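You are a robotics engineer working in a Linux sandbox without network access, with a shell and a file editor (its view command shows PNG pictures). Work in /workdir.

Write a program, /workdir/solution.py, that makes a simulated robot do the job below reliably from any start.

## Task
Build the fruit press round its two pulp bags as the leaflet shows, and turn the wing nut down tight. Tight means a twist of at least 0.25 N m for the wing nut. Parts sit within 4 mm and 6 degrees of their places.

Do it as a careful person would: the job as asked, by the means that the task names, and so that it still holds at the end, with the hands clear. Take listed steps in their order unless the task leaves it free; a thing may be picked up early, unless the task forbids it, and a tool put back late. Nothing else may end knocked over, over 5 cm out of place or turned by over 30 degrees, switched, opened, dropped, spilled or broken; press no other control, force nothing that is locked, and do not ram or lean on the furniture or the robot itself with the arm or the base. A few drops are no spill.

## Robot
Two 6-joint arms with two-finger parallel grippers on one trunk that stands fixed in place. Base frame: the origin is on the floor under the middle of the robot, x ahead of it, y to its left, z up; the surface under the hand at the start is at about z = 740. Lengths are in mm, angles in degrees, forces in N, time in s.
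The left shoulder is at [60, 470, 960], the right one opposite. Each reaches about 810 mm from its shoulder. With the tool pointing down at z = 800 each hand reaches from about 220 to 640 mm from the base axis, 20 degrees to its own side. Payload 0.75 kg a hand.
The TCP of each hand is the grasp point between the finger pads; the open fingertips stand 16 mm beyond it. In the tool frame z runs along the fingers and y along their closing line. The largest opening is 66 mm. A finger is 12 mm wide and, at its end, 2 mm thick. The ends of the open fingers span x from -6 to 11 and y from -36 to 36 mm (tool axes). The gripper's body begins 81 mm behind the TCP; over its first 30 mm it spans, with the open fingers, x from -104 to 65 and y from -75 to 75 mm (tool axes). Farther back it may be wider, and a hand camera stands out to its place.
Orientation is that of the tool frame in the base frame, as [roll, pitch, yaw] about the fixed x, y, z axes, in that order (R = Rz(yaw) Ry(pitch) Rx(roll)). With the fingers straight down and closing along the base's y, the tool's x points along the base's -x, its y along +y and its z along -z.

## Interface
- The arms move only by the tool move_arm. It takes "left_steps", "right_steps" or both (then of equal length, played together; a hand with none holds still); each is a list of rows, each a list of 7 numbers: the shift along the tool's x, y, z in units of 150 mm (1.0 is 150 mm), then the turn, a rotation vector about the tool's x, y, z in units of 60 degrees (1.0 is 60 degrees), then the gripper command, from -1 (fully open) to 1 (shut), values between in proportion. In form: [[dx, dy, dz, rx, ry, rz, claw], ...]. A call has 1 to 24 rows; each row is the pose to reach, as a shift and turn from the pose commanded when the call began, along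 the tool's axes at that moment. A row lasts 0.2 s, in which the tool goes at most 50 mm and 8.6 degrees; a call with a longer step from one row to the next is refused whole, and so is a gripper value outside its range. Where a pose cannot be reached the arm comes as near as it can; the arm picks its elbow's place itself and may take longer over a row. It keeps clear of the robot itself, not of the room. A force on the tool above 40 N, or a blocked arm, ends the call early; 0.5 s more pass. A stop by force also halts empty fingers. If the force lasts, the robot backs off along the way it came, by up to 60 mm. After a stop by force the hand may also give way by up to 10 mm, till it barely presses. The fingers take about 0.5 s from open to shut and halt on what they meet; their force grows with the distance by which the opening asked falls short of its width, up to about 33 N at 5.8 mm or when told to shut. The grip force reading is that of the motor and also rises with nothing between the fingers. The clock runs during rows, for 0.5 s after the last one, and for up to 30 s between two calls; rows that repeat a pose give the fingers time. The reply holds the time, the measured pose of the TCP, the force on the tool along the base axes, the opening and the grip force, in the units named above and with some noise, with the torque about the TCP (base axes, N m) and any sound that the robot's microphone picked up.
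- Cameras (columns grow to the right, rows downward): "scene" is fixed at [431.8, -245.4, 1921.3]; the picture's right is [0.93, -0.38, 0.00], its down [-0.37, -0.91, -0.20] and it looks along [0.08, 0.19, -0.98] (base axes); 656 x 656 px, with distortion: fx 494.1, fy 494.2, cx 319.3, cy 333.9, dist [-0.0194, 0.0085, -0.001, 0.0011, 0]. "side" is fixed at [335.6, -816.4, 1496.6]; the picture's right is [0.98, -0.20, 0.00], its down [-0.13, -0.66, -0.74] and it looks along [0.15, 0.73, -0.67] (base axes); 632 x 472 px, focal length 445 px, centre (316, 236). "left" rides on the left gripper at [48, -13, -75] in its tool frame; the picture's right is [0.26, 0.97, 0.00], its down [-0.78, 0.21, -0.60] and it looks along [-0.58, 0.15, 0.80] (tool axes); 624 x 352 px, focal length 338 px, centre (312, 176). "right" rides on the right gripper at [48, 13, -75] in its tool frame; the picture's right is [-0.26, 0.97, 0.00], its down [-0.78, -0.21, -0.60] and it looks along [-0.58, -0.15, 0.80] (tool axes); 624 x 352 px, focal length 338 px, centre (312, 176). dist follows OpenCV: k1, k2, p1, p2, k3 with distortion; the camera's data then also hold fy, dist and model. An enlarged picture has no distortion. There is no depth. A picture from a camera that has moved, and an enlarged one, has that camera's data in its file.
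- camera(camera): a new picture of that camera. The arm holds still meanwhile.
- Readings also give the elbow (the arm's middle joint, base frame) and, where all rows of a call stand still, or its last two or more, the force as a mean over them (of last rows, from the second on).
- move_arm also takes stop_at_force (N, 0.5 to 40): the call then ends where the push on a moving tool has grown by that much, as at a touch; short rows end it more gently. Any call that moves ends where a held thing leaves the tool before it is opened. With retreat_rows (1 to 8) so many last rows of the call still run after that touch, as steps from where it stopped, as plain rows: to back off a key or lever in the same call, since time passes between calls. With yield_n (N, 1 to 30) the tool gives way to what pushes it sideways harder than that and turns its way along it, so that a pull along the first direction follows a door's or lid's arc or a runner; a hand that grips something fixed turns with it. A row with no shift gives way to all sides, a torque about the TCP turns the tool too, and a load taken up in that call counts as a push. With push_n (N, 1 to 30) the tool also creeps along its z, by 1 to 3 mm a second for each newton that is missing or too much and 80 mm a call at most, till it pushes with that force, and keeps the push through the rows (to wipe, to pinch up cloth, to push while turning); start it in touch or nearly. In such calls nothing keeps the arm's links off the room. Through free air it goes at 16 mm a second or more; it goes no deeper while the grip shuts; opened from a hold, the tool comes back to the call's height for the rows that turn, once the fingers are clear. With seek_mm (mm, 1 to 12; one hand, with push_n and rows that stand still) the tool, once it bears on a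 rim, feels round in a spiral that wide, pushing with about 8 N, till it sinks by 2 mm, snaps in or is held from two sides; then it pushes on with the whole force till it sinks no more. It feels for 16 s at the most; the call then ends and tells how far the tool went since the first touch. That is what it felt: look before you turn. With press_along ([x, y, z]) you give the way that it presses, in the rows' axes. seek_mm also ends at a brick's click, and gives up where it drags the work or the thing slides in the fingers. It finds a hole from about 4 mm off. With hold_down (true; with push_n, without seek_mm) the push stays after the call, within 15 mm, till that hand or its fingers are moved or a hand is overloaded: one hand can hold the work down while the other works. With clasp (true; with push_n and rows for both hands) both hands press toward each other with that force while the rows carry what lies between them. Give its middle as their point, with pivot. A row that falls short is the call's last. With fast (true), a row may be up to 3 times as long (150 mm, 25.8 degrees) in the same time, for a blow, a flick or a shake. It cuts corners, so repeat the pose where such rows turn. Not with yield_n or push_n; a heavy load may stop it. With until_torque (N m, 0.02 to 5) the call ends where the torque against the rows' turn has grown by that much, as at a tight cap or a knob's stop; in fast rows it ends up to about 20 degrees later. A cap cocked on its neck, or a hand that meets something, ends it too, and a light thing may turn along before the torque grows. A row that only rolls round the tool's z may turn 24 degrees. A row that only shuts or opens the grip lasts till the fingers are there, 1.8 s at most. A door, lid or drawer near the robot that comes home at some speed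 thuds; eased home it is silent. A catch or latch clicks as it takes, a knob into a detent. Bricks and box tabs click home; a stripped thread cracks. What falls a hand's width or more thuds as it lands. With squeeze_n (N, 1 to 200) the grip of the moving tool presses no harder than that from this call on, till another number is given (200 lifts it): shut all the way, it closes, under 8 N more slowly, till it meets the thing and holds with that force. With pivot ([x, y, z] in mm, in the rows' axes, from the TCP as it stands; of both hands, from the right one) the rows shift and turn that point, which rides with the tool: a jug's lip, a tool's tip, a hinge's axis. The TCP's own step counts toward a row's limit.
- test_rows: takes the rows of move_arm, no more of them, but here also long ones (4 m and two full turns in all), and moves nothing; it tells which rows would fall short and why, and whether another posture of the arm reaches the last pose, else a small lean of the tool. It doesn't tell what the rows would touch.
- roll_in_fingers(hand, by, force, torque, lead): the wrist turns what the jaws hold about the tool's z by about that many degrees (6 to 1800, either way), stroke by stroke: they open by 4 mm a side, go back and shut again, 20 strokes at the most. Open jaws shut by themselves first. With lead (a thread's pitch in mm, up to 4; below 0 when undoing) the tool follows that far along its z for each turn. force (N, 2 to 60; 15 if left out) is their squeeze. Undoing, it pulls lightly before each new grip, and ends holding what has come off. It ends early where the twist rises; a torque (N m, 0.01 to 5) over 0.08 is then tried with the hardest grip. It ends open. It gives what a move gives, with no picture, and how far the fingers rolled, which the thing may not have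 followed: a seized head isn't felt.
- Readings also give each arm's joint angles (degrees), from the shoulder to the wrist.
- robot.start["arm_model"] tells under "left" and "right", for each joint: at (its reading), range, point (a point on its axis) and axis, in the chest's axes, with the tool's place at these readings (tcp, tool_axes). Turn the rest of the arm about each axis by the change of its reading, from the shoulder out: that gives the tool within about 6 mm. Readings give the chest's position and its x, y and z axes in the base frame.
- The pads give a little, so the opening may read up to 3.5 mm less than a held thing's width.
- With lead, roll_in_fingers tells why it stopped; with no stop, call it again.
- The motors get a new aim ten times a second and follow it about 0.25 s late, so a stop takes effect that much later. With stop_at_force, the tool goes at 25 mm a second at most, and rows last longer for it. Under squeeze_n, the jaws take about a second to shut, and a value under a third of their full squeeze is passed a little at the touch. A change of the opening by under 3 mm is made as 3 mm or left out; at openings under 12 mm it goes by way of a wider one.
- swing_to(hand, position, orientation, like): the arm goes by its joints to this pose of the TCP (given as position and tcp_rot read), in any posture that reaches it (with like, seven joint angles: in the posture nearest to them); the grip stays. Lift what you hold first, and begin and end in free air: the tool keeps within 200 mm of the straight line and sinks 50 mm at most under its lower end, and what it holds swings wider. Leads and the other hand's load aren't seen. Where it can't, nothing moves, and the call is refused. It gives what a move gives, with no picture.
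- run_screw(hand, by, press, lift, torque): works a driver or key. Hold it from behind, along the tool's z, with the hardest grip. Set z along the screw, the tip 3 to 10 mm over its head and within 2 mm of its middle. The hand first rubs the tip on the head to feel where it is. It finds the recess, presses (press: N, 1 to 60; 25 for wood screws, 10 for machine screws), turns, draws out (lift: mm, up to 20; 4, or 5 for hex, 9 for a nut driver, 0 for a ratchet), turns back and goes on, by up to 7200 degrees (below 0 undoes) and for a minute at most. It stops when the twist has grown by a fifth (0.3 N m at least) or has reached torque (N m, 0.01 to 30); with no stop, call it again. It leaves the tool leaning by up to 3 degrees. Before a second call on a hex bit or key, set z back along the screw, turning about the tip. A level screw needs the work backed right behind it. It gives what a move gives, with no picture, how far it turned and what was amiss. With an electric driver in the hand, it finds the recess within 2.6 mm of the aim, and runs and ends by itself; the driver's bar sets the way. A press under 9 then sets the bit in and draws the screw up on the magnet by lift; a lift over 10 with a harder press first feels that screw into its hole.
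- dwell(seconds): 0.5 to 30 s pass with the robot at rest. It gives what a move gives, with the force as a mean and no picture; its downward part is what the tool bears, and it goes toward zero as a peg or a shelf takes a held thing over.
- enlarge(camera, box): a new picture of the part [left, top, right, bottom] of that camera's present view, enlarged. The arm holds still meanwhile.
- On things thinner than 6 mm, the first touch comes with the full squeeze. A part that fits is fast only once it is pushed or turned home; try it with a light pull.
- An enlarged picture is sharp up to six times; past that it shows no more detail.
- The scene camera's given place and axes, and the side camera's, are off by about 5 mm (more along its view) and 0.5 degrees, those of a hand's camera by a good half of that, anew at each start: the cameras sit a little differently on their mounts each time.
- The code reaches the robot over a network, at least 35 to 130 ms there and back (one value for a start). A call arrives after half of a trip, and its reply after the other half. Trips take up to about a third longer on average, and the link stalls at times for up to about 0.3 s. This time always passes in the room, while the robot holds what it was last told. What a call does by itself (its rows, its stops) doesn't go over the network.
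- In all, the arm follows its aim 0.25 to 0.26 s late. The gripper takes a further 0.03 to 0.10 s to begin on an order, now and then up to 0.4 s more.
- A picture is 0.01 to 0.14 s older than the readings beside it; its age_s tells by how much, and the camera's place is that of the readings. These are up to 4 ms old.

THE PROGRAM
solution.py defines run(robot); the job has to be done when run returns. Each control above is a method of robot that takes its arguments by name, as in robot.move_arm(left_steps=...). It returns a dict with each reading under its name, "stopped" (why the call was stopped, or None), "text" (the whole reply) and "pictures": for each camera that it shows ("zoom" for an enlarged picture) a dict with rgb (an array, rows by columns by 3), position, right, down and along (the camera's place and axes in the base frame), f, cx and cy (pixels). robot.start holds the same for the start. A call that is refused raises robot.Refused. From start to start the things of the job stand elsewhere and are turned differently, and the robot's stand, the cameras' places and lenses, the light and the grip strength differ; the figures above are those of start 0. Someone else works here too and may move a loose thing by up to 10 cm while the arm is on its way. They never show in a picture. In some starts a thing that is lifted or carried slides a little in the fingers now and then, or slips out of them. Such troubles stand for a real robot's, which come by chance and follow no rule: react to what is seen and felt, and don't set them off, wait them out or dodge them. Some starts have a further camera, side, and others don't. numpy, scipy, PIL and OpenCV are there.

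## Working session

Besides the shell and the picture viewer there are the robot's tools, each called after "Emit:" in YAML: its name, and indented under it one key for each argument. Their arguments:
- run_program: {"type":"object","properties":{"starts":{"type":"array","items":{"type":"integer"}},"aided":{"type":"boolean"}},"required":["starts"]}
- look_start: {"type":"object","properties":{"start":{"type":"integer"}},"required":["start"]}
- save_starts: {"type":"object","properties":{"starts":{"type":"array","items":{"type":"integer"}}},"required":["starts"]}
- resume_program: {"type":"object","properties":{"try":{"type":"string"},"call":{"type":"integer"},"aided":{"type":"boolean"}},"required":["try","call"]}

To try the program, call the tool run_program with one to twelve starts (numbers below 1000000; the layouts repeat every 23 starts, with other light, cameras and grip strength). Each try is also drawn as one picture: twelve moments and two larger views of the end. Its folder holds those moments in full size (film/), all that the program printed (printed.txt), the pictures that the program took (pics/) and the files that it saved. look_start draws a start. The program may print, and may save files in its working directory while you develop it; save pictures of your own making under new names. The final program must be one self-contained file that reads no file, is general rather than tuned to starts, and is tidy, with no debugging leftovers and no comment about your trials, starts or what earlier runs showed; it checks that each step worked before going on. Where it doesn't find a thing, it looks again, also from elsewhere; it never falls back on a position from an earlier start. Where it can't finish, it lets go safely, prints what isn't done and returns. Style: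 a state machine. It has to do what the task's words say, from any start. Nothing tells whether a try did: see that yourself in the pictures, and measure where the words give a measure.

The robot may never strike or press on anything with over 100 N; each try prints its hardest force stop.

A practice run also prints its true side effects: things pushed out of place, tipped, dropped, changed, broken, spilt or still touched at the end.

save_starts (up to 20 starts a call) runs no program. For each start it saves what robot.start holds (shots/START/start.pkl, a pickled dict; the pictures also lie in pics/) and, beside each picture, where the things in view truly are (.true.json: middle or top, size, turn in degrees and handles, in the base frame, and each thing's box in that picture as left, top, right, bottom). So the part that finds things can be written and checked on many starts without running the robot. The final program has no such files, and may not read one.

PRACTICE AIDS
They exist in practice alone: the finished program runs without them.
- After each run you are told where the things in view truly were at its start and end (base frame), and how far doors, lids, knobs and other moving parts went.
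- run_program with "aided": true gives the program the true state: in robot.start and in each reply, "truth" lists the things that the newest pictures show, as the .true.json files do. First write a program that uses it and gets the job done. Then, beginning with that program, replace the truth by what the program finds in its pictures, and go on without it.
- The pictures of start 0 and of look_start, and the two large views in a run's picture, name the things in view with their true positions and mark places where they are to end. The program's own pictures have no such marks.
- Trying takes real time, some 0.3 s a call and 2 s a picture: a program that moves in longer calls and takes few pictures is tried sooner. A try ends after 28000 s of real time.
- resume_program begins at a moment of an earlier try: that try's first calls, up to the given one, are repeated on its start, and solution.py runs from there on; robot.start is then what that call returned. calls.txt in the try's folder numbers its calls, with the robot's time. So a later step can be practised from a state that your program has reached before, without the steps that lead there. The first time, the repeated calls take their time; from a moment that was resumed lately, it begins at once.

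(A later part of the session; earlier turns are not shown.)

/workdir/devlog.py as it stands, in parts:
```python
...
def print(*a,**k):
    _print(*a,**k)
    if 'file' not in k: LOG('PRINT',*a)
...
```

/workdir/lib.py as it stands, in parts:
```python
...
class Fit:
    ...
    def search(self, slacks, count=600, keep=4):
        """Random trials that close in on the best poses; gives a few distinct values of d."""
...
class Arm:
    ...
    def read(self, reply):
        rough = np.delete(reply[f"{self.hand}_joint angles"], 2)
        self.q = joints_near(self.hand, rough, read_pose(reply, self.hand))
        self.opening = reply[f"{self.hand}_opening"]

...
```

```bash
cd /workdir && cat tmp/hist.py; timeout 100 ./py tmp/hist.py | tail -40; ls runs; cat devlog.py
```

```text
import glob,re,collections
H=collections.defaultdict(list)
for d in sorted(glob.glob('runs/0[12]*_start*')):
    r,s=map(int,re.findall(r'\d+',d))
    if r<19: continue
    try: t=open(d+'/printed.txt').read(); L=open(d+'/log.txt').read()
    except: continue
    ok='wing nut is tight' in t
    m=re.search(r'Not done: (.*)',t)
    n=len(re.findall(r' NUDGE stave',L)); 
    H[s%23].append(f"{r}:{s} {'OK' if ok else ('nd:'+m.group(1).split(',')[0].split()[-1] if m else 'cut')} n{n}")
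for l in sorted(H): print(l,' | '.join(H[l]))
0 19:46 nd:stave n0
1 19:24 cut n1 | 20:1 cut n0 | 21:24 cut n0 | 22:1 cut n0 | 23:24 cut n0 | 24:47 cut n6 | 26:1 nd:stave n6
2 19:25 OK n0 | 24:48 OK n0
3 19:49 nd:stave n0 | 24:72 OK n0
4 19:50 cut n0 | 20:27 cut n0 | 20:4 cut n0 | 21:27 cut n0 | 21:4 cut n0 | 22:4 cut n0 | 23:27 cut n0 | 23:4 cut n0 | 24:73 nd:stave n0 | 26:4 cut n4
5 24:51 nd:hoop n1
6 19:29 OK n0 | 25:98 nd:board n0
7 19:30 cut n0 | 20:30 cut n0 | 20:7 cut n0 | 21:7 cut n0 | 22:30 cut n0 | 23:7 cut n0 | 25:99 OK n0 | 26:7 cut n5
8 25:100 cut n1
9 20:32 cut n0 | 20:9 cut n0 | 22:32 cut n0 | 22:9 cut n0 | 23:9 cut n0 | 24:32 cut n0 | 24:55 cut n1 | 25:101 nd:bag n0 | 26:32 nd:nut n0 | 26:9 nd:nut n0
10 20:10 cut n0 | 20:33 cut n0 | 22:10 cut n0 | 24:56 OK n0 | 26:10 nd:nut n0
11 19:34 OK n0 | 25:103 OK n0
12 19:35 cut n0 | 25:104 OK n0
13 25:105 nd:stave n10
14 19:37 cut n1 | 24:60 nd:bag n1
15 19:38 cut n2 | 24:61 cut n6 | 26:15 cut n2
16 19:39 cut n0 | 20:16 cut n0 | 20:39 cut n0 | 21:16 cut n0 | 21:39 cut n0 | 22:39 cut n0 | 23:16 cut n0 | 25:108 OK n0 | 26:16 nd:nut n0
17 24:40 nd:stave n3 | 26:17 nd:nut n1
18 25:110 nd:stave n2 | 26:18 nd:stave n6
19 20:19 cut n0 | 22:19 cut n0 | 23:19 cut n0 | 25:111 nd:stave n2 | 26:19 nd:stave n2 | 26:42 nd:stave n1
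20 25:112 OK n0
21 24:44 nd:hoop n0
22 25:114 cut n4
003_start0
004_start0
005_start0
005_start23
006_start0
006_start1
006_start10
006_start11
006_start2
006_start3
006_start4
006_start5
006_start6
006_start7
006_start8
006_start9
007_start12
007_start13
007_start14
007_start15
007_start16
007_start17
007_start18
007_start19
007_start20
007_start21
007_start22
008_start0
008_start12
009_start0
009_start12
010_start0
011_start1
011_start18
011_start27
011_start4
011_start6
012_start6
013_start0
013_start3
014_start0
014_start3
015_start0
015_start11
015_start13
015_start3
015_start5
015_start8
016_start5
017_start11
018_start1
018_start10
018_start11
018_start13
018_start16
018_start19
018_start2
018_start20
018_start23
018_start26
018_start36
018_start6
019_start24
019_start25
019_start29
019_start30
019_start34
019_start35
019_start37
019_start38
019_start39
019_start46
019_start49
019_start50
020_start1
020_start10
020_start16
020_start19
020_start27
020_start30
020_start32
020_start33
020_start39
020_start4
020_start7
020_start9
021_start16
021_start24
021_start27
021_start39
021_start4
021_start7
022_start1
022_start10
022_start19
022_start30
022_start32
022_start39
022_start4
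022_start9
023_start16
023_start19
023_start24
023_start27
023_start4
023_start7
023_start9
024_start32
024_start40
024_start44
024_start47
024_start48
024_start51
024_start55
024_start56
024_start60
024_start61
024_start72
024_start73
025_start100
025_start101
025_start103
025_start104
025_start105
025_start108
025_start110
025_start111
025_start112
025_start114
025_start98
025_start99
026_start1
026_start10
026_start15
026_start16
026_start17
026_start18
026_start19
026_start32
026_start4
026_start42
026_start7
026_start9


# ======================================================================== development only
import pickle, time, os, traceback, sys
np.set_printoptions(precision=1, suppress=True, linewidth=250)
class D: move={}; cap=1e9; log=None; pics=0; time=0; calls=0; servo=[]; n=0; fits=[]; robot=None; states={}; real={}
def LOG(*a):
    if D.log is None: D.log=open('log.txt','w',buffering=1)
    print(f'{D.time:.0f}s c{D.calls} u{time.process_time():.0f}',*a,file=D.log)
class Spy:
    def __init__(s,r): s.r=r; s.start=r.start; s.Refused=r.Refused
    def __getattr__(s,name):
        f=getattr(s.r,name)
        def g(**k):
            if D.time>D.cap: raise Enough()
            t0=time.time()
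            try: r=f(**k)
            except s.Refused as e: LOG('REFUSED',name,e); raise
            if name=='swing_to': LOG('  swing_to',np.round(k['like']),r[k['hand']+'_joint angles'])
            D.calls+=1; D.real[name]=D.real.get(name,0)+time.time()-t0; D.time=r.get('time',D.time); D.reply=r
            if name in('camera','enlarge'):
                D.pics+=1
                for p in r['pictures'].values(): p['index']=D.pics
            else: D.move=r
            for w in ('short','reach','itself','near as','cannot','could not'):
                if name in('move_arm','swing_to') and w in r.get('text','') and not r.get('stopped'): LOG('TEXT',r['text'][max(0,r['text'].index(w)-80):r['text'].index(w)+120].replace('\n',' ')); break
            if r.get('stopped'): LOG('STOPPED',name,r['stopped'],[(r.get(h+'_moment'),r.get(h+'_contact_force')) for h in HANDS])
            return r
        return g
def wrap(owner,name,after=None,before=None):
    f=owner[name] if isinstance(owner,dict) else getattr(owner,name)
    def g(*a,**k):
        b=before(*a,**k) if before else None
        r=f(*a,**k)
        try:
            if after: after(r,b,*a,**k)
        except Exception: LOG('LOGGING',traceback.format_exc()[-300:])
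        return r
    if isinstance(owner,dict): owner[name]=g
    else: setattr(owner,name,g)
_of=View.of.__func__
def _of2(cls,picture,*a,**k):
    v=_of(cls,picture,*a,**k); v.index=picture.get('index'); return v
View.of=classmethod(_of2)
def tile(view,part,guess,cover,size=300):
    d=np.linalg.norm(part.middle-view.eye); radius=np.linalg.norm(part.kind.corners,axis=1).max()+18
    k=max(size/(2*radius*view.focal/d),size/view.size[0]); c=np.clip(view.project(part.middle),np.minimum(size/2/k,view.size/2),np.maximum(view.size-size/2/k,view.size/2))
    M=np.array([[k,0,size/2-k*c[0]],[0,k,size/2-k*c[1]]])
    im=cv2.warpAffine((255*(np.clip(view.image[...,::-1]-12,0,255)/255)**.75).astype(np.uint8),M,(size,size))
    e=part.kind.edges.at(part.pose); L=D.cell.built[0].edges
    for e,col,cv in ((e,(0,255,0),cover+part.kind.core.at(part.pose)),(L,(255,128,0),cover.grown(-1)+part.solids)):
        e=e[view.shown(e,cv)]
        for a,b in zip(view.project(e.points-.4*e.halves),view.project(e.points+.4*e.halves)):
            cv2.line(im,tuple(((M@[*a,1])*16).astype(int).tolist()),tuple(((M@[*b,1])*16).astype(int).tolist()),col,1,cv2.LINE_AA,4)
    cv2.putText(im,f'{D.n}/{getattr(view,"index","")} q{part.quality:.2f}',(3,14),0,.45,(255,255,255),1)
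    return im
def _measured(r,b,cell,part,views,frame,sigmas,wide,cover,others=()):
    D.cell=cell; D.n+=1; who=sys._getframe(2).f_code.co_name
    LOG(f'  fit{D.n} {who} {part.kind.name} q{r.quality:.2f} views',[getattr(v,'index',None) for v in views],'d',twist(inv(frame)@r.pose@inv(part.pose)@frame),'at',r.middle)
    os.makedirs('fits',exist_ok=True)
    if views: cv2.imwrite(f'fits/{D.n:03d}.jpg',np.hstack([tile(v,r,part,cover) for v in views]),[1,88])
    D.fits.append(dict(n=D.n,who=who,kind=part.kind.name,guess=part.pose,pose=r.pose,q=r.quality,frame=frame,sigmas=sigmas,wide=wide,cover=(cover.planes.astype(np.float32),cover.corners.astype(np.float32)) if who!='close_in' else None,built=[(p.kind.name,p.pose) for p in cell.built],
        views=[dict(index=getattr(v,'index',None),T=v.T,doubt=v.doubt,q=getattr(v,'q',None),opening=getattr(v,'opening',None),cover=(v.cover.planes.astype(np.float32),v.cover.corners.astype(np.float32))) for v in views],arms=[(a.q,a.opening,a.tool) for a in cell.arms]))
wrap(Cell,'measure',_measured)
_refine=locate_camera
def _located(r,T0,view,*a):
    LOG(f'    cam {getattr(view,"index","top")}',*((f'q{r.quality:.2f} n{r.count}',r.d[:3],r.d[3:].round(2).tolist()) if r else ['none']))
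wrap(globals(),'locate_camera',_located)
def _zoomed(r,T0,cell,*a):
    if np.abs(T0-cell.press).max()>1e-6: LOG('    PRESS MOVED to',twist(cell.press)[[0,1,5]])
wrap(Cell,'press_zoom',_zoomed,lambda cell,*a:cell.press.copy())
_solve=Fit.solve
def _solve2(f,*a,**k):
    r=_solve(f,*a,**k)
    if f.edges is BASE.edges: LOG(f'    pan q{f.quality:.2f} n{f.count}',f.d[[0,1,5]])
    return r
Fit.solve=_solve2
def _glided(r,q0,arm,*tools,**k):
    want=arm.joints(tools[-1],arm.q); aim=joints_near(arm.hand,arm.q,arm.aim)
    D.servo.append(dict(hand=arm.hand,q0=q0,want=want,aim=aim,q=arm.q,weight=arm.slack.weight,kind=arm.load and arm.load.kind.name,free=k.get('free',True),legs=len(tools),time=D.time,state=arm.slack.state.copy(),force=D.move[arm.hand+'_contact_force'],op='glide'))
    foot=PAD if not arm.load else apply(arm.load.pose,arm.load.kind.corners)[np.argsort(apply(arm.held.pose,arm.load.kind.corners)[:,2])[:len(arm.load.kind.corners)//2]].mean(0)
    LOG(f'  glide {arm.hand[0]}{"" if k.get("free",True) else "*"} {np.linalg.norm(arm.tool[:3,3]-arm.calibration.tool(q0)[:3,3]):.0f}mm miss',arm.miss(tools[-1],foot),'F',np.round(D.move[arm.hand+'_contact_force']),*(['M',D.move[arm.hand+'_moment']] if 'until_torque' in k else []),f'open {arm.opening}')
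wrap(Arm,'glide',_glided,lambda arm,*a,**k:arm.q.copy())
def _swung(r,q0,arm,*stops):
    q=stops[-1]
    D.servo.append(dict(hand=arm.hand,q0=q0,want=q,aim=joints_near(arm.hand,arm.q,arm.aim),q=arm.q,weight=arm.slack.weight,kind=arm.load and arm.load.kind.name,free=True,time=D.time,op='swing'))
    LOG(f'  swing {arm.hand[0]}',q.round().astype(int),len(stops),'err',arm.q-q)
wrap(Arm,'swing',_swung,lambda arm,*a:arm.q.copy())
wrap(Arm,'set_jaws',lambda r,b,arm,o,*a,**k:LOG(f'  jaws {arm.hand[0]} {o:.0f} -> {arm.opening} force',D.move.get(arm.hand+'_finger_force')))
def _surveyed(r,b,cell,*a):
    LOG('survey',' '.join(f'{p.kind.name[:3]}{p.middle.round().astype(int).tolist()}q{p.quality*100:.0f}'.replace(', ',',') for p in cell.loose))
    for a in cell.arms: LOG('cal',a.hand,a.calibration.values[6:12],a.calibration.values[16:])
wrap(Cell,'survey',_surveyed)
def _finder(r,b,f,top,views,parts):
    D.finder=f
wrap(Finder,'__init__',_finder)
def _top(r,b,cell,*a):
    f=D.finder; im=(255*(np.clip(f.top.image[...,::-1]-12,0,255)/255)**.8).astype(np.uint8)
    for p in f.parts:
        e=p.kind.edges.at(p.pose); e=e[f.top.shown(e,p.kind.core.at(p.pose))]
        cv2.polylines(im,f.top.project(e.points[:,None]+e.halves[:,None]*[[.5],[-.5]]).round().astype(np.int32),False,(0,255,0),1)
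    cv2.imwrite(f'survey{D.pics}.jpg',cv2.rotate(im,cv2.ROTATE_90_COUNTERCLOCKWISE))
    pickle.dump(dict(scene=cell.scene,pics=D.pics,built=[(p.kind.name,p.pose) for p in cell.built],loose=[(p.kind.name,p.pose,p.quality) for p in cell.loose],views=[dict(index=v.index,T=v.T,doubt=v.doubt,cover=(v.cover.planes,v.cover.corners)) for v in f.views[1:]]),open(f'survey{D.pics}.pkl','wb')); D.finder=None
wrap(Cell,'survey',_top)
wrap(globals(),'look_at_nut',lambda r,b,cell,t:LOG(f'NUT asked {t:.0f} went {r:.0f} z {cell.built[-1].middle[2]:.2f} yaw {azimuth(cell.built[-1].pose[:,0]):.0f} gap {thread_left(cell):.2f}'))
wrap(globals(),'plan_twisting',lambda r,b,*a:LOG('TWIST',r[0].hand,'dir',r[1][:3,2],'x',r[1][:3,0],'q',r[2].q[0].round(),'angle',r[3]))
wrap(globals(),'plan_cranking',lambda r,b,*a:LOG('CRANK',r[0].hand,r[1],r[2].round()))
wrap(globals(),'twist_nut',lambda r,b,*a:LOG('TWISTED hand %.0f nut %.0f resisted %s'%r))
def _seated(r,T0,arm,T):
    who=sys._getframe(2).f_code.co_name
    if who=='examine': LOG('  EXAMINED moved',twist(shift(-PAD)@arm.load.pose@inv(T0)@shift(PAD)),'pad',apply(inv(arm.load.pose),PAD[None])[0])
wrap(globals(),'seat',_seated,lambda arm,T:arm.load.pose.copy())
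def _examined(r,b,cell,arm):
    D.n+=1; os.makedirs('fits',exist_ok=True); cv2.imwrite(f'fits/{D.n:03d}.jpg',np.hstack([tile(v,arm.held,arm.held,Solids()) for v in D.lv[-4:]]),[1,88]); LOG(f'  fit{D.n} examine')
D.lv=[]
wrap(globals(),'load_views',lambda r,b,*a:setattr(D,'lv',D.lv[-2:]+r))
wrap(globals(),'examine',_examined)
wrap(globals(),'inspect',lambda r,b,cell,part:LOG('  MISFIT',r.kind.name,np.round(misfit(r,part.pose),2).tolist(),twist(shift(-part.middle)@r.pose@pose(part.pose[:3,:3].T))))
class Enough(BaseException): pass
def describe(p):
    if isinstance(p,tuple): return 'pass '+describe(p[1])
    if isinstance(p,Nudge): return f'nudge {"TIP " if p.tips else "top " if p.touch[2]<-3 else "side "}{p.part.kind.name}{p.part.middle.round()} {p.arm.hand} tip{apply(p.tool,FINGERTIP[None])[0].round()} dir{p.tool[:3,2].round(2).tolist()} stroke{p.stroke.round()} to{p.outcome[:3,3].round()} score {p.score:.1f}'
    if isinstance(p,Taking): return f'take {p.part.kind.name}{p.part.middle.round()} {p.arm.hand} w{p.width:.0f} pad{apply(p.grasp,PAD[None])[0].round()} dir{p.tool[:3,2].round(2).tolist()} q{p.q.round()} way{p.way.shifts[1].round()} then {p.taker and p.taker.hand} score {p.score:.1f} skew {np.linalg.norm(twist(inv(p.grasp)@p.approach)[3:]):.0f}'
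    if isinstance(p,Putting): return f'put {p.goal[:3,3].round()} drop {p.drop} q{p.way_in.q[0].round()} in{p.way_in.shifts.round().tolist()} back{p.way_back.shifts[1].round()} score {p.score:.1f}'
    return str(p)
def snapshot(b):
    c=b.cell; P=lambda ps:[(p.kind.name,p.pose,p.quality) for p in ps]
    return dict(calls=D.calls,left=len(b.jobs),loose=P(c.loose),built=P(c.built),scene=c.scene,close_up=c.close_up,whole={k:(v[:,:,:0] if k=='rgb' else v) for k,v in c.robot.start['pictures']['scene'].items()},
        arms=[dict(aim=a.aim,q=a.q,claw=a.claw,opening=a.opening,width=a.width,cal=dict(a.calibration.__dict__),slack={k:np.copy(v) for k,v in a.slack.__dict__.items() if k!='hand'},load=a.load and P([a.load])[0]) for a in c.arms])
for _s in State:
    if _s is not State.END:
        def _before(b,_s=_s):
            D.cell=b.cell; LOG(_s.name,b.jobs and b.job.kind.name,describe(b.plan) if _s.name in('PICK','HAND_OVER','PUT','NUDGE','ADJUST') else '')
            if b.cell.scene is not None: D.states[D.calls,_s.name]=snapshot(b)
        def _state(b,f=getattr(Builder,_s.name.lower()),before=_before):
            try: before(b)
            except Exception: LOG('LOGGING',traceback.format_exc()[-300:])
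            try: return f(b)
            except Trouble as e:
                if 'sent' in str(e) or 'reach' in str(e): LOG('  q',[a.q.round() for a in b.cell.arms],[f.name for f in traceback.extract_tb(e.__traceback__)])
                raise
            except Exception: LOG(traceback.format_exc()); raise
        setattr(Builder,_s.name.lower(),_state)
_print=print
def print(*a,**k):
    _print(*a,**k)
    if 'file' not in k: LOG('PRINT',*a)
def main(builder): builder.run()
def resume_from(robot): return None
def run(robot):
    try:
        spy=Spy(robot); src=resume_from(robot)
        if src:
            folder,call=src[:2]; folder='/workdir/runs/'+folder; D.time=robot.start.get('time',0)
            spy.start=pickle.load(open(folder+'/start.pkl' if os.path.exists(folder+'/start.pkl') else '/workdir/shots/%s/start.pkl'%folder.split('start')[1],'rb'))
        pickle.dump({k:v for k,v in spy.start.items() if k!='truth'},open('start.pkl','wb'))
        b=Builder(spy)
        if src:
            S=pickle.load(open(folder+'/states.pkl','rb')); key=[k for k in S if k[0]==call][-1]; restore(b,S[key]); b.jobs=b.jobs[len(b.jobs)-S[key]['left']:]; D.calls=call; D.state=State[key[1]]; b.jobs and b.rate_grasps()
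        main(b)
    except Enough: _print('cut off'); LOG('cut off')
    except Exception: LOG(traceback.format_exc()); _print(traceback.format_exc()[-600:])
    finally:
        pickle.dump(dict(servo=D.servo,fits=D.fits),open('data.pkl','wb')); pickle.dump(D.states,open('states.pkl','wb'))
        _print(f'time {D.time:.0f} calls {D.calls} pics {D.pics} cpu {time.process_time():.0f}'); LOG({k:round(v) for k,v in D.real.items()})
KIND={k.name:k for k in KINDS+(BASE,)}
def restore(b,s):
    c=b.cell; P=lambda ps:[Part(KIND[n],np.array(T),q) for n,T,q in ps]
    c.loose,c.built,c.scene=P(s['loose']),P(s['built']),s['scene']; c.close_up=s['close_up']; c.stands=RACK_SOLID+FURNITURE+TRUNK.at(s['arms'][0]['cal']['base'])
    for a,t in zip(c.arms,s['arms']):
        a.aim,a.q,a.claw,a.opening,a.width=t['aim'],t['q'],t['claw'],t['opening'],t['width']; a.calibration.__dict__.update(t['cal']); a.slack.__dict__.update(t['slack']); a.slack.weight=float(a.slack.weight)
        a.load=t['load'] and P([t['load']])[0]
```

```bash
cd /workdir && for r in 024 025; do for d in runs/$r/*/; do echo "== $d $(grep -c . $d/printed.txt) : $(grep -E 'Not done|built and' $d/printed.txt | cut -c1-110) | $(tail -1 $d/calls.txt | cut -c1-40)"; done; done; cat st lg
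```

```text
== runs/024/*/  :  | 
== runs/025/*/  :  | 
#!/bin/bash
# st run start [from to]: states and troubles only
./lg $1 $2 ${3:-0} ${4:-99999} | grep -E "^[0-9]+s c[0-9]+ (PICK|NUDGE|ADJUST|EXAMINE|HAND_OVER|PUT|LAY_DOWN|PRINT|SURVEY|STOPPED|REFUSED|CRANK |TWIST )" | sed -E 's/ (stave|bag|hoop|board|block|plate|nut|sleeve) (take|put|pass take|nudge)//; s/ way\[[^]]*\]//; s/ in\[\[.*score/ score/; s/; the commanded.*//; s/move_arm stopped in //' | cut -c1-${W:-150}
#!/bin/bash
# lg run start from to : compact log
awk -v a=${3:-0} -v b=${4:-99999} '{c=substr($2,2)+0; if(c>=a&&c<=b) print}' /workdir/runs/$(printf %03d $1)_start$2/log.txt | sed -E 's/ u[0-9]+ +/ /; s/\[ +/[/g; s/ +/ /g; s/\. / /g; s/\.\]/]/g; s/, /,/g' | cut -c1-${W:-230}grep: runs/024/*//printed.txt: No such file or directory
grep: runs/024/*//printed.txt: No such file or directory
tail: cannot open 'runs/024/*//calls.txt' for reading: No such file or directory
grep: runs/025/*//printed.txt: No such file or directory
grep: runs/025/*//printed.txt: No such file or directory
tail: cannot open 'runs/025/*//calls.txt' for reading: No such file or directory
```

```bash
cd /workdir && for d in runs/024_* runs/025_*; do s=${d##*start}; echo "== $d L$((s%23)) $(tail -1 $d/printed.txt) | $(grep -E 'Not done|built and' $d/printed.txt | cut -c1-50)"; grep -vE 'Not done|built and|^time' $d/printed.txt | sed -E 's/; the commanded.*//; s/[0-9]+//g' | cut -c1-80 | sort | uniq -c | sort -rn | head -4; done
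```

```text
== runs/024_start32 L9 time 901 calls 658 pics 230 cpu 98 | 
      2 NUDGE: a pose is out of the right arm's reach
      1 cut off
      1 CHECK: the bag does not sit right
== runs/024_start40 L17 time 1030 calls 777 pics 296 cpu 181 | Not done: fit the stave, fit the stave, fit the ho
     10 SURVEY: the left arm did not get where it was sent
      1 PICK: the stave is not where it was
      1 PICK: the left hand did not get hold of the stave
      1 FINISH: the left arm did not get where it was sent
== runs/024_start44 L21 time 1736 calls 1378 pics 535 cpu 191 | Not done: fit the hoop, fit the bag, fit the bag, 
     10 CHOOSE: no hoop is in view
      1 PUT: the stave has moved in the hand
      1 PUT: the stave does not go into its place
      1 PUT: the hoop does not show clearly in the hand
== runs/024_start47 L1 time 2201 calls 1608 pics 608 cpu 265 | 
      3 PICK: the stave is not where it was
      2 HAND_OVER: the right arm stopped: stopped in row  (right hand): the force on the
      1 cut off
      1 EXAMINE: the right arm stopped: stopped in row  (right hand): the force on the t
== runs/024_start48 L2 time 2000 calls 1474 pics 536 cpu 157 | The press is built and the wing nut is tight.
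      1 PUT: the stave does not show clearly in the hand
      1 PUT: the stave does not go into its place
== runs/024_start51 L5 time 1289 calls 980 pics 347 cpu 129 | Not done: fit the hoop, fit the bag, fit the bag, 
      9 SURVEY: the right arm has no way back
      2 SURVEY: the right arm did not get where it was sent
      1 PUT: the stave does not go into its place
      1 PUT: the right arm did not get where it was sent
== runs/024_start55 L9 time 2204 calls 1708 pics 640 cpu 199 | 
      2 PUT: the stave does not go into its place
      2 PICK: the left arm stopped: stopped in row  (left hand): the held thing left the
      2 NUDGE: a pose is out of the right arm's reach
      1 cut off
== runs/024_start56 L10 time 1988 calls 1471 pics 546 cpu 149 | The press is built and the wing nut is tight.
      1 PICK: the nut is not where it was
== runs/024_start60 L14 time 1946 calls 1461 pics 574 cpu 224 | Not done: fit the bag, fit the board, fit the boar
     11 CHOOSE: no bag can be taken
      1 PUT: the right arm stopped: stopped in row  (right hand): the held thing left th
      1 PICK: the right arm stopped: stopped in row  (right hand): the held thing left t
      1 CHECK: the bag does not sit right
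== runs/024_start61 L15 time 2201 calls 1768 pics 625 cpu 243 | 
      3 PUT: the hoop does not go into its place
      1 cut off
      1 PUT: the right arm stopped: stopped in row  (right hand): the held thing left th
      1 PICK: the stave lies otherwise than it seemed
== runs/024_start72 L3 time 2018 calls 1546 pics 565 cpu 152 | The press is built and the wing nut is tight.
      2 HAND_OVER: the right arm stopped: stopped in row  (right hand): the force on the
      1 PUT: the left arm stopped: stopped in row  (left hand): the held thing left the 
      1 PICK: the right arm stopped: stopped in row  (right hand): the held thing left t
      1 EXAMINE: the right arm stopped: stopped in row  (right hand): the force on the t
== runs/024_start73 L4 time 1726 calls 1318 pics 516 cpu 260 | Not done: fit the stave, fit the hoop, fit the bag
     11 CHOOSE: no stave can be taken
      2 PICK: the right hand meets something on its way to the stave
      1 PICK: the left hand meets something on its way to the stave
      1 PICK: the left arm stopped: stopped in row  (left hand): the held thing left the
== runs/025_start100 L8 time 2501 calls 1998 pics 711 cpu 319 | 
      8 CHOOSE: no board is in view
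      4 PUT: the hoop does not go into its place
      1 cut off
      1 PUT: the right arm did not get where it was sent
== runs/025_start101 L9 time 1738 calls 1309 pics 499 cpu 201 | Not done: fit the bag, fit the board, fit the boar
      1 PICK: the stave is not where it was
== runs/025_start103 L11 time 1788 calls 1322 pics 505 cpu 179 | The press is built and the wing nut is tight.
      1 PUT: the stave does not go into its place
      1 PICK: the left hand meets something on its way to the stave
== runs/025_start104 L12 time 1580 calls 1211 pics 468 cpu 156 | The press is built and the wing nut is tight.
      1 PICK: the board is not where it was
== runs/025_start105 L13 time 1717 calls 1153 pics 426 cpu 668 | Not done: fit the stave, fit the hoop, fit the bag
      3 PICK: the stave is not where it was
      1 PICK: the left hand meets something on its way to the stave
      1 PICK: a pose is out of the left arm's reach
      1 HAND_OVER: the stave has moved in the hand
== runs/025_start108 L16 time 1881 calls 1477 pics 555 cpu 209 | The press is built and the wing nut is tight.
      1 PICK: the right arm finds no way to its work
      1 HAND_OVER: the board has left the left hand
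== runs/025_start110 L18 time 1592 calls 1254 pics 497 cpu 369 | Not done: fit the stave, fit the stave, fit the ho
     11 CHOOSE: no stave can be taken
      2 PICK: the stave is not where it was
== runs/025_start111 L19 time 1507 calls 1182 pics 501 cpu 267 | Not done: fit the stave, fit the hoop, fit the bag
     11 SURVEY: the scene camera does not show the press clearly
      4 PICK: the stave is not where it was
      3 RECOVER: the left arm stopped: stopped in row  (left hand): the force on the too
      3 PUT: the left arm stopped: stopped in row  (left hand): the arm was blocked (han
== runs/025_start112 L20 time 1968 calls 1610 pics 560 cpu 179 | The press is built and the wing nut is tight.
      2 PUT: the hoop does not go into its place
      1 PICK: the right arm stopped: stopped in row  (right hand): the held thing left t
== runs/025_start114 L22 time 2501 calls 2062 pics 739 cpu 351 | 
      6 PUT: the hoop does not go into its place
      2 NUDGE: the stave is not where it was
      1 cut off
      1 PICK: the stave is not where it was
== runs/025_start98 L6 time 2275 calls 1799 pics 707 cpu 381 | Not done: fit the board, fit the block, fit the bl
     15 CHOOSE: no board is in view
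      1 PICK: the left arm stopped: stopped in row  (left hand): the held thing left the
      1 PICK: the board is not where it was
      1 HAND_OVER: the board has left the left hand
== runs/025_start99 L7 time 2043 calls 1556 pics 589 cpu 251 | The press is built and the wing nut is tight.
      1 PUT: the right arm stopped: stopped in row  (right hand): the held thing left th
      1 PICK: the left arm stopped: stopped in row  (left hand): the held thing left the
      1 HAND_OVER: the left arm stopped: stopped in row  (left hand): the held thing lef
```

```bash
cd /workdir && sed -n '/^def locate_camera/,$p' src/30_vision.py; sed -n '/^class Calibration/,$p' src/40_arm_model.py; cat tools_sub.py
```

```text
def locate_camera(view, built, cover=Solids()):
    """Corrects a view's pose by the bench and the base, the first of the built parts; gives the fit,
    or None if it is not clear."""
    doubt, view.doubt = view.doubt, np.zeros((6, 6))
    covariance = 2 * doubt + spread([0.7] * 3 + [0.2] * 3)
    reach = np.linalg.norm(view.eye - MAT * Z)
    blur = np.sqrt(np.trace(covariance[:3, :3]) + np.trace(covariance[3:, 3:]) * (np.radians(reach) / 2) ** 2)
    fit = Fit(BENCH_EDGES + built[0].edges, np.eye(4), [view], view.T, covariance, cover + bodies(built[1:]),
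              BENCH.grown(-0.8) + built[0].core)
    if blur > 8:
        fit.solve([s for s in (12, 8, 5, 3, 2) if s < blur], (4, 3, 2, 2, 1.4, 1, 1, 0.7, 0.5), 1200, 8).shake()
    else:
        fit.solve((3, 2), count=240, keep=2)
    if fit.quality < 0.6 or fit.count < 25:
        view.doubt = doubt
        return None
    view.T, view.doubt = inv(fit.pose) @ view.T, fit.doubt
    return fit


def find_kit(picture):
    """The base frame's pose in the world, from a picture of the scene camera."""
    view = View.overhead([View.of(picture, camera_pose(picture))], (150, 1000), (-800, 800), 0.7)
    rim = Edges.union(Edges.wall(circle(radius, 40), 0, 0, "top", 20) for radius in (104, 69))
    centres = view.scan(rim, shift([812 * Z]), 5, level=0, tile=200)[:, :3, 3] * [1, 1, 0]
    poses = (shift(centres)[:, None] @ turn(Z, np.arange(0, 360, 1.0))).reshape(-1, 4, 4)
    if not len(poses):
        raise Trouble("the press is not in view")
    marks = BENCH_EDGES + BASE.edges
    return inv(poses[view.rate(marks[marks.first[:, 2] > 0.9][::3], poses, 4)[0].argmax()])
class Calibration:
    """Where an arm truly is for its joint readings, learnt from the poses that its camera finds.

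    The unknowns are the pose of the arm's base, an offset of each joint, how far the joints
    bend under weight, and the camera's seat on the hand.
    """
    SIGMAS = np.array([11, 11, 4, 0.5, 0.5, 0.9, 0.6, 0.6, 0.8, 3.5, 2.2, 4.5, 0.02, 0.03, 0.1, 0.1,
                       3, 3, 3, 0.35, 0.35, 0.35])
    SCATTER = spread([0.35] * 3 + [0.08] * 3)

    def __init__(self, hand, mount):
        self.hand, self.base, self.given_mount = hand, np.eye(4), mount
        self.values = np.zeros(len(self.SIGMAS))
        self.covariance = spread(self.SIGMAS)
        self.sightings = []

    def placement(self, values):
        shoulder = shift((60, 470 * SIDE[self.hand], 960))
        return self.base @ shoulder @ motion(values[..., :6]) @ inv(shoulder)

    def bend(self, q, values):
        softness = np.zeros(values.shape[:-1] + (6,))
        softness[..., 1:5] = values[..., 12:16]
        return values[..., 6:12] + softness * (gravity(self.hand, q) - [0, 7, 4, 0, 0, 0])

    @property
    def mount(self):
        return self.given_mount @ motion(self.values[16:])

    def frames(self, q):
        placement = self.placement(self.values)
        return [placement @ T for T in links(self.hand, q + self.bend(q, self.values))]

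    def tool(self, q):
        return self.frames(q)[-1]

    def joints(self, T):
        """The readings (two wrist postures) at which the tool has the world pose T; NaN where it cannot."""
        q = inverse(self.hand, inv(self.placement(self.values)) @ T)
        q = (q - self.bend(q, self.values) + 180) % 360 - 180
        return np.where(((q > LOWEST) & (q < HIGHEST)).all(-1, keepdims=True), q, np.nan)

    def camera(self, q):
        """The camera's poses at the readings q, and how they change with each unknown."""
        values = self.values + 1e-3 * np.vstack([np.zeros(len(self.values)), np.eye(len(self.values))])[:, None]
        T = (self.placement(values) @ forward(self.hand, q + self.bend(q, values))
             @ self.given_mount @ motion(values[..., 16:]))
        return T[0], twist(inv(T[0]) @ T[1:]).transpose(1, 2, 0) / 1e-3

    def expect(self, q):
        """The camera's pose at the readings q, with its covariance."""
        T, J = self.camera(q[None])
        return T[0], J[0] @ self.covariance @ J[0].T + self.SCATTER

    def learn(self, q, T, information):
        weight = information @ np.linalg.inv(np.eye(6) + self.SCATTER @ information)
        self.sightings = self.sightings[:10] + self.sightings[10:][-40:] + [(q, T, weight)]
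        readings, found, weights = map(np.array, zip(*self.sightings))
        prior = np.linalg.inv(spread(self.SIGMAS))
        for step in range(3):
            T, J = self.camera(readings)
            error = twist(inv(T) @ found)[..., None]
            misfit = error.swapaxes(1, 2) @ weights @ error
            weighted = J.swapaxes(1, 2) @ weights / (1 + misfit * (step > 0) / 20)
            self.covariance = np.linalg.inv((weighted @ J).sum(0) + prior)
            self.values = self.values + self.covariance @ ((weighted @ error).sum(0)[:, 0] - prior @ self.values)


# ---------------------------------------------------------------- the hands' shape

# The outline of a finger: for each z, from and to which x it goes and its outer face beyond the pad's.
FINGER = np.array([(16, 0.5, 10.5, 2), (0, -6, 11.5, 9), (-35, -19, 17, 23), (-62, -27, 28, 26), (-78, -20, 22, 26)])
FINGER_SLANT = 0.085
PAD = np.array([5.5, 0, 11])


def finger_points(zs, across):
    """Points on the inner and outer face of the finger on the +y side, with the jaws shut."""
    low, high, outer = (np.interp(-zs, -FINGER[:, 0], FINGER[:, i]) for i in (1, 2, 3))
    return np.array([(x, y, z) for z, a, b, o in zip(zs, low, high, outer)
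                     for x in np.linspace(a, b, across) for y in (FINGER_SLANT * (16 - z), o)])


FINGER_SOLID = Solids.union(Solids.hull(finger_points(FINGER[i:i + 2, 0], 2)) for i in range(len(FINGER) - 1))
HAND_SOLID = Solids.union([Solids.box((-33, 30), (-75, 75), (-106, -78)), Solids.box((-104, -33), (-22, 22), (-130, -85)),
                           Solids.box((-36, 30), (-38, 38), (-215, -106)), Solids.box((25, 65), (-25, 25), (-92, -69))])
FOREARM_SOLID = Solids.box((0, FOREARM + 20), (-32, 32), (-32, 32))
UPPER_ARM_SOLID = Solids.box((-40, 80), (-45, 45), (-60, UPPER_ARM + 30))


def finger_solids(opening):
    finger = FINGER_SOLID.at(shift(opening / 2 * Y))
    return finger + finger.at(np.diag([1.0, -1, 1, 1]))


def fill_hand():
    """Balls that fill a gripper with a margin: x, y, z, radius and the side of the jaw that they ride on."""
    dots = np.vstack([finger_points(np.array([16, 10, 3, -5.0]), 2), finger_points(np.array([-14, -24, -34.0]), 3),
                      finger_points(np.array([-46, -58, -70.0]), 4)])
    balls = [(x, side * y, z, 0.5 + 0.05 * (16 - z), side) for x, y, z in dots for side in (1, -1)]
    balls += [(x, y, -92, 21, 0) for x in (-17, 14) for y in np.linspace(-63, 63, 7)]
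    balls += [(x, y, z, 22, 0) for x, z in ((-89, -99), (-92, -117), (-70, -107)) for y in (-9, 9)]
    balls += [(53, y, -80, 18, 0) for y in (-13, 13)]
    return np.array(balls + [(-45, 0, -116, 22, 0), (-5, 0, -120, 33, 0), (0, 0, -155, 47, 0), (0, 0, -195, 41, 0)])


HAND_BALLS = fill_hand()
FOREARM_BALLS = np.array([(x, 0, 0, 38) for x in range(0, 281, 40)], float)


def hand_points(tools, opening):
    """The middles of a gripper's balls, for tool poses and openings."""
    return apply(tools, HAND_BALLS[:, :3] + np.multiply.outer(opening / 2, np.outer(HAND_BALLS[:, 4], Y)))
def sub(p,a,b,n=1):
    p=p if '/' in p or p.endswith('.py') else __import__('glob').glob(f'/workdir/src/{p}*.py')[0]
    s=open(p).read(); assert s.count(a)>=1,(p,a); open(p,'w').write(s.replace(a,b) if n==0 else s.replace(a,b,n))
def swap(p,start,end,new):
    """replace from the text start up to (not including) the text end"""
    p=p if '/' in p or p.endswith('.py') else __import__('glob').glob(f'/workdir/src/{p}*.py')[0]
    s=open(p).read(); i=s.index(start); j=s.index(end,i+1) if end else len(s); open(p,'w').write(s[:i]+new+s[j:])
```

```bash
cd /workdir && cat > tmp/z1.py <<'E'
import glob,re,numpy as np
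rows=[]
for d in sorted(glob.glob('runs/02[456]_*')):
    L=open(d+'/log.txt').read().split('\n')
    for i,l in enumerate(L):
        if re.search(r' PICK \w+ take',l):
            seq=[];n=0
            for m in L[i+1:i+40]:
                if 'close_in' in m: n+=1; seq=[]
                elif ' glide ' in m and n==2:
                    g=re.search(r'glide \S+ (\d+)mm miss \[(.*?)\] F \[(.*?)\]',m); seq.append((int(g[1]),np.array(g[2].split(),float),np.array(g[3].split(),float)))
                elif n==2 and (' jaws ' in m or 'PRINT' in m): end=m; break
            else: continue
            big=[k for k,s in enumerate(seq) if s[0]>=18]
            if big: rows.append((d[5:],l.split()[1],l.split()[4],seq[big[0]][1],seq[big[0]][2],[s[1][2] for s in seq[big[0]+1:]],[s[2][2] for s in seq[big[0]+1:]],end.split(None,3)[3][:50]))
z=np.array([r[3][2] for r in rows]); f=np.array([r[4][2] for r in rows])
print(len(z),np.percentile(z,[1,5,25,50,75,95,99]),np.percentile(f,[1,5,25,50,75,95,99]))
for r in rows:
    if r[3][2]>2.8 or r[4][2]>22: print(*r)
E
python tmp/z1.py
```

```text
424 [-3.631 -2.1   -0.8    0.1    1.1    3.67   7.608] [-5.    1.    2.    3.    4.    8.85 22.77]
024_start32 c56 bag [2.1 1.1 3.8] [-10.  -4.   4.] [np.float64(3.1), np.float64(1.5)] [np.float64(-5.0), np.float64(2.0)] jaws r 0 -> 37.1 force 27.8
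024_start40 c713 stave [ 2.9 -0.6  5.9] [-13.   5.   6.] [np.float64(5.8), np.float64(5.7)] [np.float64(8.0), np.float64(10.0)] jaws l 0 -> 11.3 force 32.4
024_start47 c1026 bag [-1.2 -0.1  3.8] [-12.  -9.   1.] [np.float64(2.2)] [np.float64(1.0)] jaws r 0 -> 41.3 force 20.6
024_start47 c1364 board [1.9 0.8 2.9] [-12.  -2.   3.] [np.float64(1.1)] [np.float64(1.0)] jaws r 0 -> 44.2 force 21.0
024_start47 c1557 nut [2.2 2.4 3.1] [ 7.  1. -4.] [np.float64(-0.7)] [np.float64(2.0)] jaws r 0 -> 32.0 force 21.2
024_start51 c573 stave [1.3 0.9 4.3] [-10.   1.   6.] [np.float64(4.3), np.float64(4.2)] [np.float64(8.0), np.float64(9.0)] jaws l 0 -> 29.0 force 20.9
024_start56 c566 stave [3.  1.1 3.7] [1. 0. 3.] [np.float64(3.2), np.float64(2.6)] [np.float64(0.0), np.float64(0.0)] jaws l 0 -> 29.1 force 24.7
024_start60 c629 stave [-0.5 -2.8  5.3] [-3.  0. 10.] [np.float64(1.1), np.float64(0.3)] [np.float64(1.0), np.float64(3.0)] jaws l 0 -> 28.8 force 30.0
024_start60 c741 bag [ 2.  -1.3  3.5] [-10.  -9.   2.] [np.float64(1.4)] [np.float64(2.0)] jaws r 0 -> 38.9 force 30.4
024_start60 c880 bag [ 1.3 -0.3  3. ] [-8. -4.  2.] [np.float64(-1.9)] [np.float64(1.0)] jaws r 0 -> 36.7 force 29.9
024_start61 c1737 block [0.9 1.4 4.1] [0. 0. 2.] [np.float64(1.4), np.float64(-0.2)] [np.float64(2.0), np.float64(1.0)] jaws r 0 -> 21.0 force 21.2
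024_start72 c987 board [3.9 3.  5.2] [-4. -2.  2.] [np.float64(1.4), np.float64(0.5)] [np.float64(2.0), np.float64(3.0)] jaws r 0 -> 41.9 force 32.6
024_start72 c1227 plate [2.6 1.6 3.4] [-2. -3.  3.] [np.float64(1.0)] [np.float64(3.0)] jaws r 0 -> 33.5 force 33.3
024_start73 c365 stave [0.7 1.9 5.6] [ -5. -10.   6.] [np.float64(5.1), np.float64(5.0)] [np.float64(10.0), np.float64(9.0)] jaws r 0 -> 28.8 force 32.9
024_start73 c625 stave [ 7.1  4.4 12.6] [ -5. -10.   9.] [np.float64(12.1), np.float64(11.9)] [np.float64(11.0), np.float64(15.0)] PRINT PICK: the right hand meets something on its 
024_start73 c667 stave [ 6.  -1.1  7.7] [-6. 10. 22.] [np.float64(7.5), np.float64(7.5)] [np.float64(25.0), np.float64(30.0)] PRINT PICK: the left hand meets something on its w
024_start73 c733 stave [4.4 0.9 7.3] [ -5. -13.  12.] [np.float64(7.2), np.float64(7.1)] [np.float64(13.0), np.float64(13.0)] PRINT PICK: the right hand meets something on its 
025_start100 c1446 board [1.3 2.4 5.4] [-6. -8. 12.] [np.float64(5.5), np.float64(5.2)] [np.float64(10.0), np.float64(12.0)] jaws r 0 -> 42.0 force 28.9
025_start103 c311 stave [ 6.1 14.4 11.3] [-18.   0.  23.] [np.float64(11.4), np.float64(11.4)] [np.float64(25.0), np.float64(30.0)] PRINT PICK: the left hand meets something on its w
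025_start104 c920 plate [1.1 0.9 3.1] [0. 1. 7.] [np.float64(2.8), np.float64(2.8)] [np.float64(10.0), np.float64(10.0)] jaws r 0 -> 33.5 force 33.4
025_start105 c1143 stave [ 2.1 -0.1 11.9] [-19.  -7.  14.] [np.float64(11.7), np.float64(11.5)] [np.float64(18.0), np.float64(20.0)] PRINT PICK: the left hand meets something on its w
025_start108 c1213 plate [ 1.8 -1.2  2.9] [ 3. -2. 10.] [np.float64(2.7), np.float64(2.7)] [np.float64(14.0), np.float64(16.0)] jaws r 0 -> 33.5 force 29.4
025_start112 c585 stave [1.7 1.4 5.4] [-6. -9.  7.] [np.float64(5.4), np.float64(5.2)] [np.float64(8.0), np.float64(8.0)] jaws r 0 -> 28.9 force 29.3
025_start114 c562 stave [ 1.6 -2.5  4.1] [-12.   0.   6.] [np.float64(4.0), np.float64(3.7)] [np.float64(6.0), np.float64(7.0)] jaws l 0 -> 0.0 force 24.6
025_start114 c697 stave [ 7.3 13.  15.9] [-9.  3. 14.] [np.float64(15.7), np.float64(15.5)] [np.float64(18.0), np.float64(20.0)] PRINT PICK: the left hand meets something on its w
026_start1 c101 stave [1.6 1.1 3.4] [-8.  0.  5.] [np.float64(4.6), np.float64(3.4)] [np.float64(2.0), np.float64(6.0)] jaws l 0 -> 11.5 force 32.7
026_start16 c135 bag [ 1.5 -0.5  2.9] [-14.  -5.   2.] [np.float64(2.3)] [np.float64(-1.0)] jaws r 0 -> 38.8 force 26.3
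026_start4 c58 stave [1.1 2.1 4.3] [ 4.  4. 10.] [np.float64(4.1), np.float64(4.3)] [np.float64(10.0), np.float64(6.0)] jaws r 0 -> 0.0 force 18.4
026_start4 c134 stave [4.4 2.7 4.7] [-1.  8. 24.] [np.float64(4.9)] [np.float64(29.0)] PRINT PICK: the left arm stopped: stopped in row 2
026_start4 c277 stave [5.6 8.6 6.2] [-2. 16. 32.] [] [] PRINT PICK: the left arm stopped: stopped in row 2
026_start4 c316 stave [2.  0.2 5. ] [-3.  6. 31.] [np.float64(5.0)] [np.float64(36.0)] PRINT PICK: the left arm stopped: stopped in row 2
026_start4 c420 stave [0.9 3.3 3. ] [-1.  7. 23.] [np.float64(2.9), np.float64(3.0)] [np.float64(26.0), np.float64(26.0)] jaws l 0 -> 29.1 force 23.7
026_start42 c95 stave [ 2.3 -0.9  3.3] [1. 0. 3.] [np.float64(1.3)] [np.float64(2.0)] jaws l 0 -> 8.9 force 32.8
```

```bash
cd /workdir && cat tmp/s1.py; cat tmp/t3.py; cat tmp/t2.py | head -60; grep -n "def turn\|def rot\|def heading\|def between\|def gone\|def apply\|AROUND =" -A4 src/10_geometry.py | head -70
```

```text
"""rebuild recorded surveys; overhead support of listed parts (true) and of the same shifted (false)"""
import sys; sys.path.insert(0,'/workdir')
from rs import *
def rebuild(run,start,pics):
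    f=f'/workdir/runs/{run:03d}_start{start}'; S=pickle.load(open(f'{f}/survey{pics}.pkl','rb'))
    views=[]
    for v in S['views']:
        w=View.of(picture(run,start,v['index']),v['T'],Solids(*v['cover'])); w.doubt=v['doubt']; views.append(w)
    last=min(v['index'] for v in S['views'])-1; first=pics==min(int(os.path.basename(p)[6:-4]) for p in glob.glob(f+'/survey*.pkl'))
    last-=first
    tiles=[View.of(picture(run,start,i),S['scene'],Solids()) for i in range(last-7,last+1)]
    top=View.overhead(tiles,(-300,290),(-640,640))
    built=[Part(KIND[n],T) for n,T in S['built']]; loose=[Part(KIND[n],T,q) for n,T,q in S['loose']]
    top.doubt=spread([2,2,2,.1,.1,.1]); locate_camera(top,built)
    return top,views,built,loose
def surveys(run,start): return sorted(int(os.path.basename(p)[6:-4]) for p in glob.glob(f'/workdir/runs/{run:03d}_start{start}/survey*.pkl'))
if __name__=='__main__':
    T,F=[],[]; rng=np.random.default_rng(0)
    for start in (98,99,100,101,103,104,105,108,110,111,112,114):
        top,views,built,loose=rebuild(25,start,surveys(25,start)[0])
        for p in loose:
            f=Finder(top,[],built); cover=RACK_SOLID+bodies(built+[o for o in loose if o is not p])
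            def sup(p):
                e=p.edges; e=e[top.shown(e,cover+p.core)]
                return (top.probe(e,1.5)[2].sum()/max(len(e),1),len(e)) if len(e) else (0,0)
            T.append((sup(p),p.kind.name,start,p.middle.round(),p.pose[2,2].round(1)))
            F.append((sup(Part(p.kind,shift(25*heading(rng.uniform(0,360)))@p.pose)),p.kind.name))
    print('true',np.percentile([t[0][0] for t in T],[0,1,5,10,50]).round(2).tolist(),'false',np.percentile([t[0][0] for t in F],[10,50,75,90,99]).round(2).tolist())
    for t in sorted(T,key=lambda t:t[0][0])[:14]: print(round(t[0][0],2),t[0][1],*t[1:])
"""cache the hard cases once; then run the chains on them only"""
import sys,os; sys.path.insert(0,'/workdir/tmp')
from t2 import *
def cases(l):
    f=f'/workdir/tmp/hard{l}.pkl'
    if not os.path.exists(f):
        arms,loose,stands=setup(l); built=[Part(BASE,np.eye(4))]; C=[]
        for j,job in enumerate(LEAFLET[:14]):
            parts=[p for p in loose if p.kind is job.kind]; sur=lambda but:stands+bodies(p for p in loose+built if p is not but)
            if parts and job.kind in (STAVE,BAG):
                V={a:job.values(a,sur(None)) for a in arms}; tk=plan_taking(arms,parts,job,V,sur,[])
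                if not tk or (tk.skew>20 and job.kind is STAVE):
                    C.append((j,[(p.kind.name,p.pose.copy()) for p in loose])); hard=[p for p in parts]
                    for p in parts: loose.remove(p)
                else: loose.remove(tk.part)
            elif parts: loose.remove(parts[0])
            built.append(Part(job.kind,job.goals[0]))
        pickle.dump(C,open(f,'wb'))
    return pickle.load(open(f,'rb'))
def go(l):
    out=''; rng=np.random.default_rng(l+int(os.environ.get('SEED',0)))
    for j,L in cases(l):
        if LEAFLET[j].kind.name not in os.environ.get('KIND','stave bag'): continue
        arms,_,stands=setup(l); loose=[Part(K[n],T) for n,T in L]; built=[Part(BASE,np.eye(4))]+[Part(x.kind,x.goals[0]) for x in LEAFLET[:j]]
        sur=lambda but:stands+bodies(p for p in loose+built if p is not but); kind=LEAFLET[j].kind
        while LEAFLET[j].kind is kind and (parts:=[p for p in loose if p.kind is kind]):
            head=' '.join(f'{p.middle.round()}ax{p.pose[:3,2].round(1)}' for p in parts[:3])
            tk,o,n=chain(arms,parts,LEAFLET[j],sur,float(os.environ.get('NOISE',0)),rng)
            if n or not tk: out+=f'{l} {kind.name} {head}{o}\n'
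            loose.remove(tk.part if tk else parts[0]); built.append(Part(kind,LEAFLET[j].goals[0])); j+=1
    return tidy(out)
if __name__=='__main__':
    from multiprocessing import Pool
    for o in Pool(2).imap(go,list(map(int,sys.argv[1:])) or range(23)): print(o,end='',flush=True)
"""nudge chains for all hard parts of the layouts, with noisy outcomes"""
import os
import sys; sys.path.insert(0,'/workdir/tmp')
from p1 import *
def line(n):
    return f'\n   {"TIP" if n.tips else "top" if n.touch[2]<-3 else "two" if n.opening else "side"} {n.arm.hand[0]} tip{apply(n.tool,FINGERTIP[None])[0].round()} dir{n.tool[:3,2].round(1)} q3 {n.q[2]:.0f} stroke{n.stroke.round()} to {n.outcome[:3,3].round()} ax{n.outcome[:3,2].round(1)} sc {n.score:.1f}{"F" if n.final else ""}'
def chain(arms,parts,job,sur,noise=0,rng=None,most=7):
    V={a:job.values(a,sur(None)) for a in arms}; past=[]; out=''
    for i in range(most):
        task=arms,parts,job,V,sur,[]
        tk=plan_taking(*task); t=time.process_time()
        doubt=tk and tk.skew>20 and job.kind.weight<LIGHT and len(past)%4<3
        n=plan_nudging(*task,past) if not tk or doubt else None
        if not(n and (not tk or n.final or tk.score<3)):
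            return tk,out+(f' -> take {tk.score:.0f} skew {tk.skew:.0f}' if tk else ' NONE'),i
        out+=line(n)+f' {time.process_time()-t:.0f}s'; past.append(n); p=n.part; p.pose=n.outcome
        if noise and not n.tips:
            T=shift(p.middle+noise*rng.normal(size=3)*[7,7,0])@turn(Z,noise*rng.normal()*9)@shift(-p.middle)@p.pose
            if unhindered(p,T[None],sur(p)+GROUND): p.pose=T
        low=apply(p.pose,p.kind.dots)
        if (MAT_COLUMN.distance(low)>0).all() or (MAT_COLUMN.distance(low)<0).all():
            up=max(p.kind.rests[:3],key=lambda r:(p.kind.twins[:,:3,:3]@r[2,:3]@p.pose[2,:3]).max())
            u=max(p.kind.twins[:,:3,:3]@up[2,:3],key=lambda u:u@p.pose[2,:3])
            if angle_between(u,p.pose[2,:3])<20: p.pose=shift(p.middle)@pose(Rotation.align_vectors([Z],[p.pose[:3,:3]@u])[0].as_matrix())@shift(-p.middle)@p.pose
            p.pose=shift(-GROUND.distance(apply(p.pose,p.kind.dots)).min()*Z)@p.pose
    return None,out+' ENDLESS',most
def tidy(out): return out.replace('  ',' ').replace('. ',' ').replace('.]',']').replace('[ ','[').replace('  ',' ')
def go(l):
    arms,loose,stands=setup(l); built=[Part(BASE,np.eye(4))]; out=''; rng=np.random.default_rng(l)
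    for job in LEAFLET:
        parts=[p for p in loose if p.kind is job.kind]; sur=lambda but:stands+bodies(p for p in loose+built if p is not but)
        if parts:
            head=' '.join(f'{p.middle.round()}ax{p.pose[:3,2].round(1)}' for p in parts[:3])
            tk,o,n=chain(arms,parts,job,sur,float(os.environ.get('NOISE',0)),rng)
            if n or not tk: out+=f'{l} {job.kind.name} {head}{o}\n'
            loose.remove(tk.part if tk else parts[0])
        built.append(Part(job.kind,job.goals[0]))
    return tidy(out)
if __name__=='__main__':
    from multiprocessing import Pool
    for o in Pool(2).imap(go,list(map(int,sys.argv[1:])) or range(23)): print(o,end='',flush=True)
39:def rot(v):
40-    """Rotation matrices for rotation vectors."""
41-    v = np.radians(np.asarray(v, float))
42-    angle = np.linalg.norm(v, axis=-1)[..., None, None]
43-    K = np.zeros(v.shape + (3,))
--
60:def turn(axis, angle):
61-    return pose(rot(np.multiply.outer(angle, axis)))
62-
63-
64-def inv(T):
--
81:def apply(T, points):
82-    return points @ T[..., :3, :3].swapaxes(-1, -2) + T[..., None, :3, 3]
83-
84-
85:def heading(angle):
86-    angle = np.radians(angle)
87-    return np.stack([np.cos(angle), np.sin(angle), 0 * angle], -1)
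88-
89-
90:AROUND = heading(np.arange(0, 360, 18))
91-
92-
93-def azimuth(v):
94-    return np.degrees(np.arctan2(v[..., 1], v[..., 0]))
--
101:def between(A, B, parts):
102-    """Poses on the straight way from A to B."""
103-    return A @ motion(np.multiply.outer(parts, twist(inv(A) @ B)))
104-
105-
106:def gone(A, B):
107-    """How far one pose is from another, in mm and degrees together."""
108-    return np.linalg.norm(twist(inv(A) @ B))
109-
110-
```

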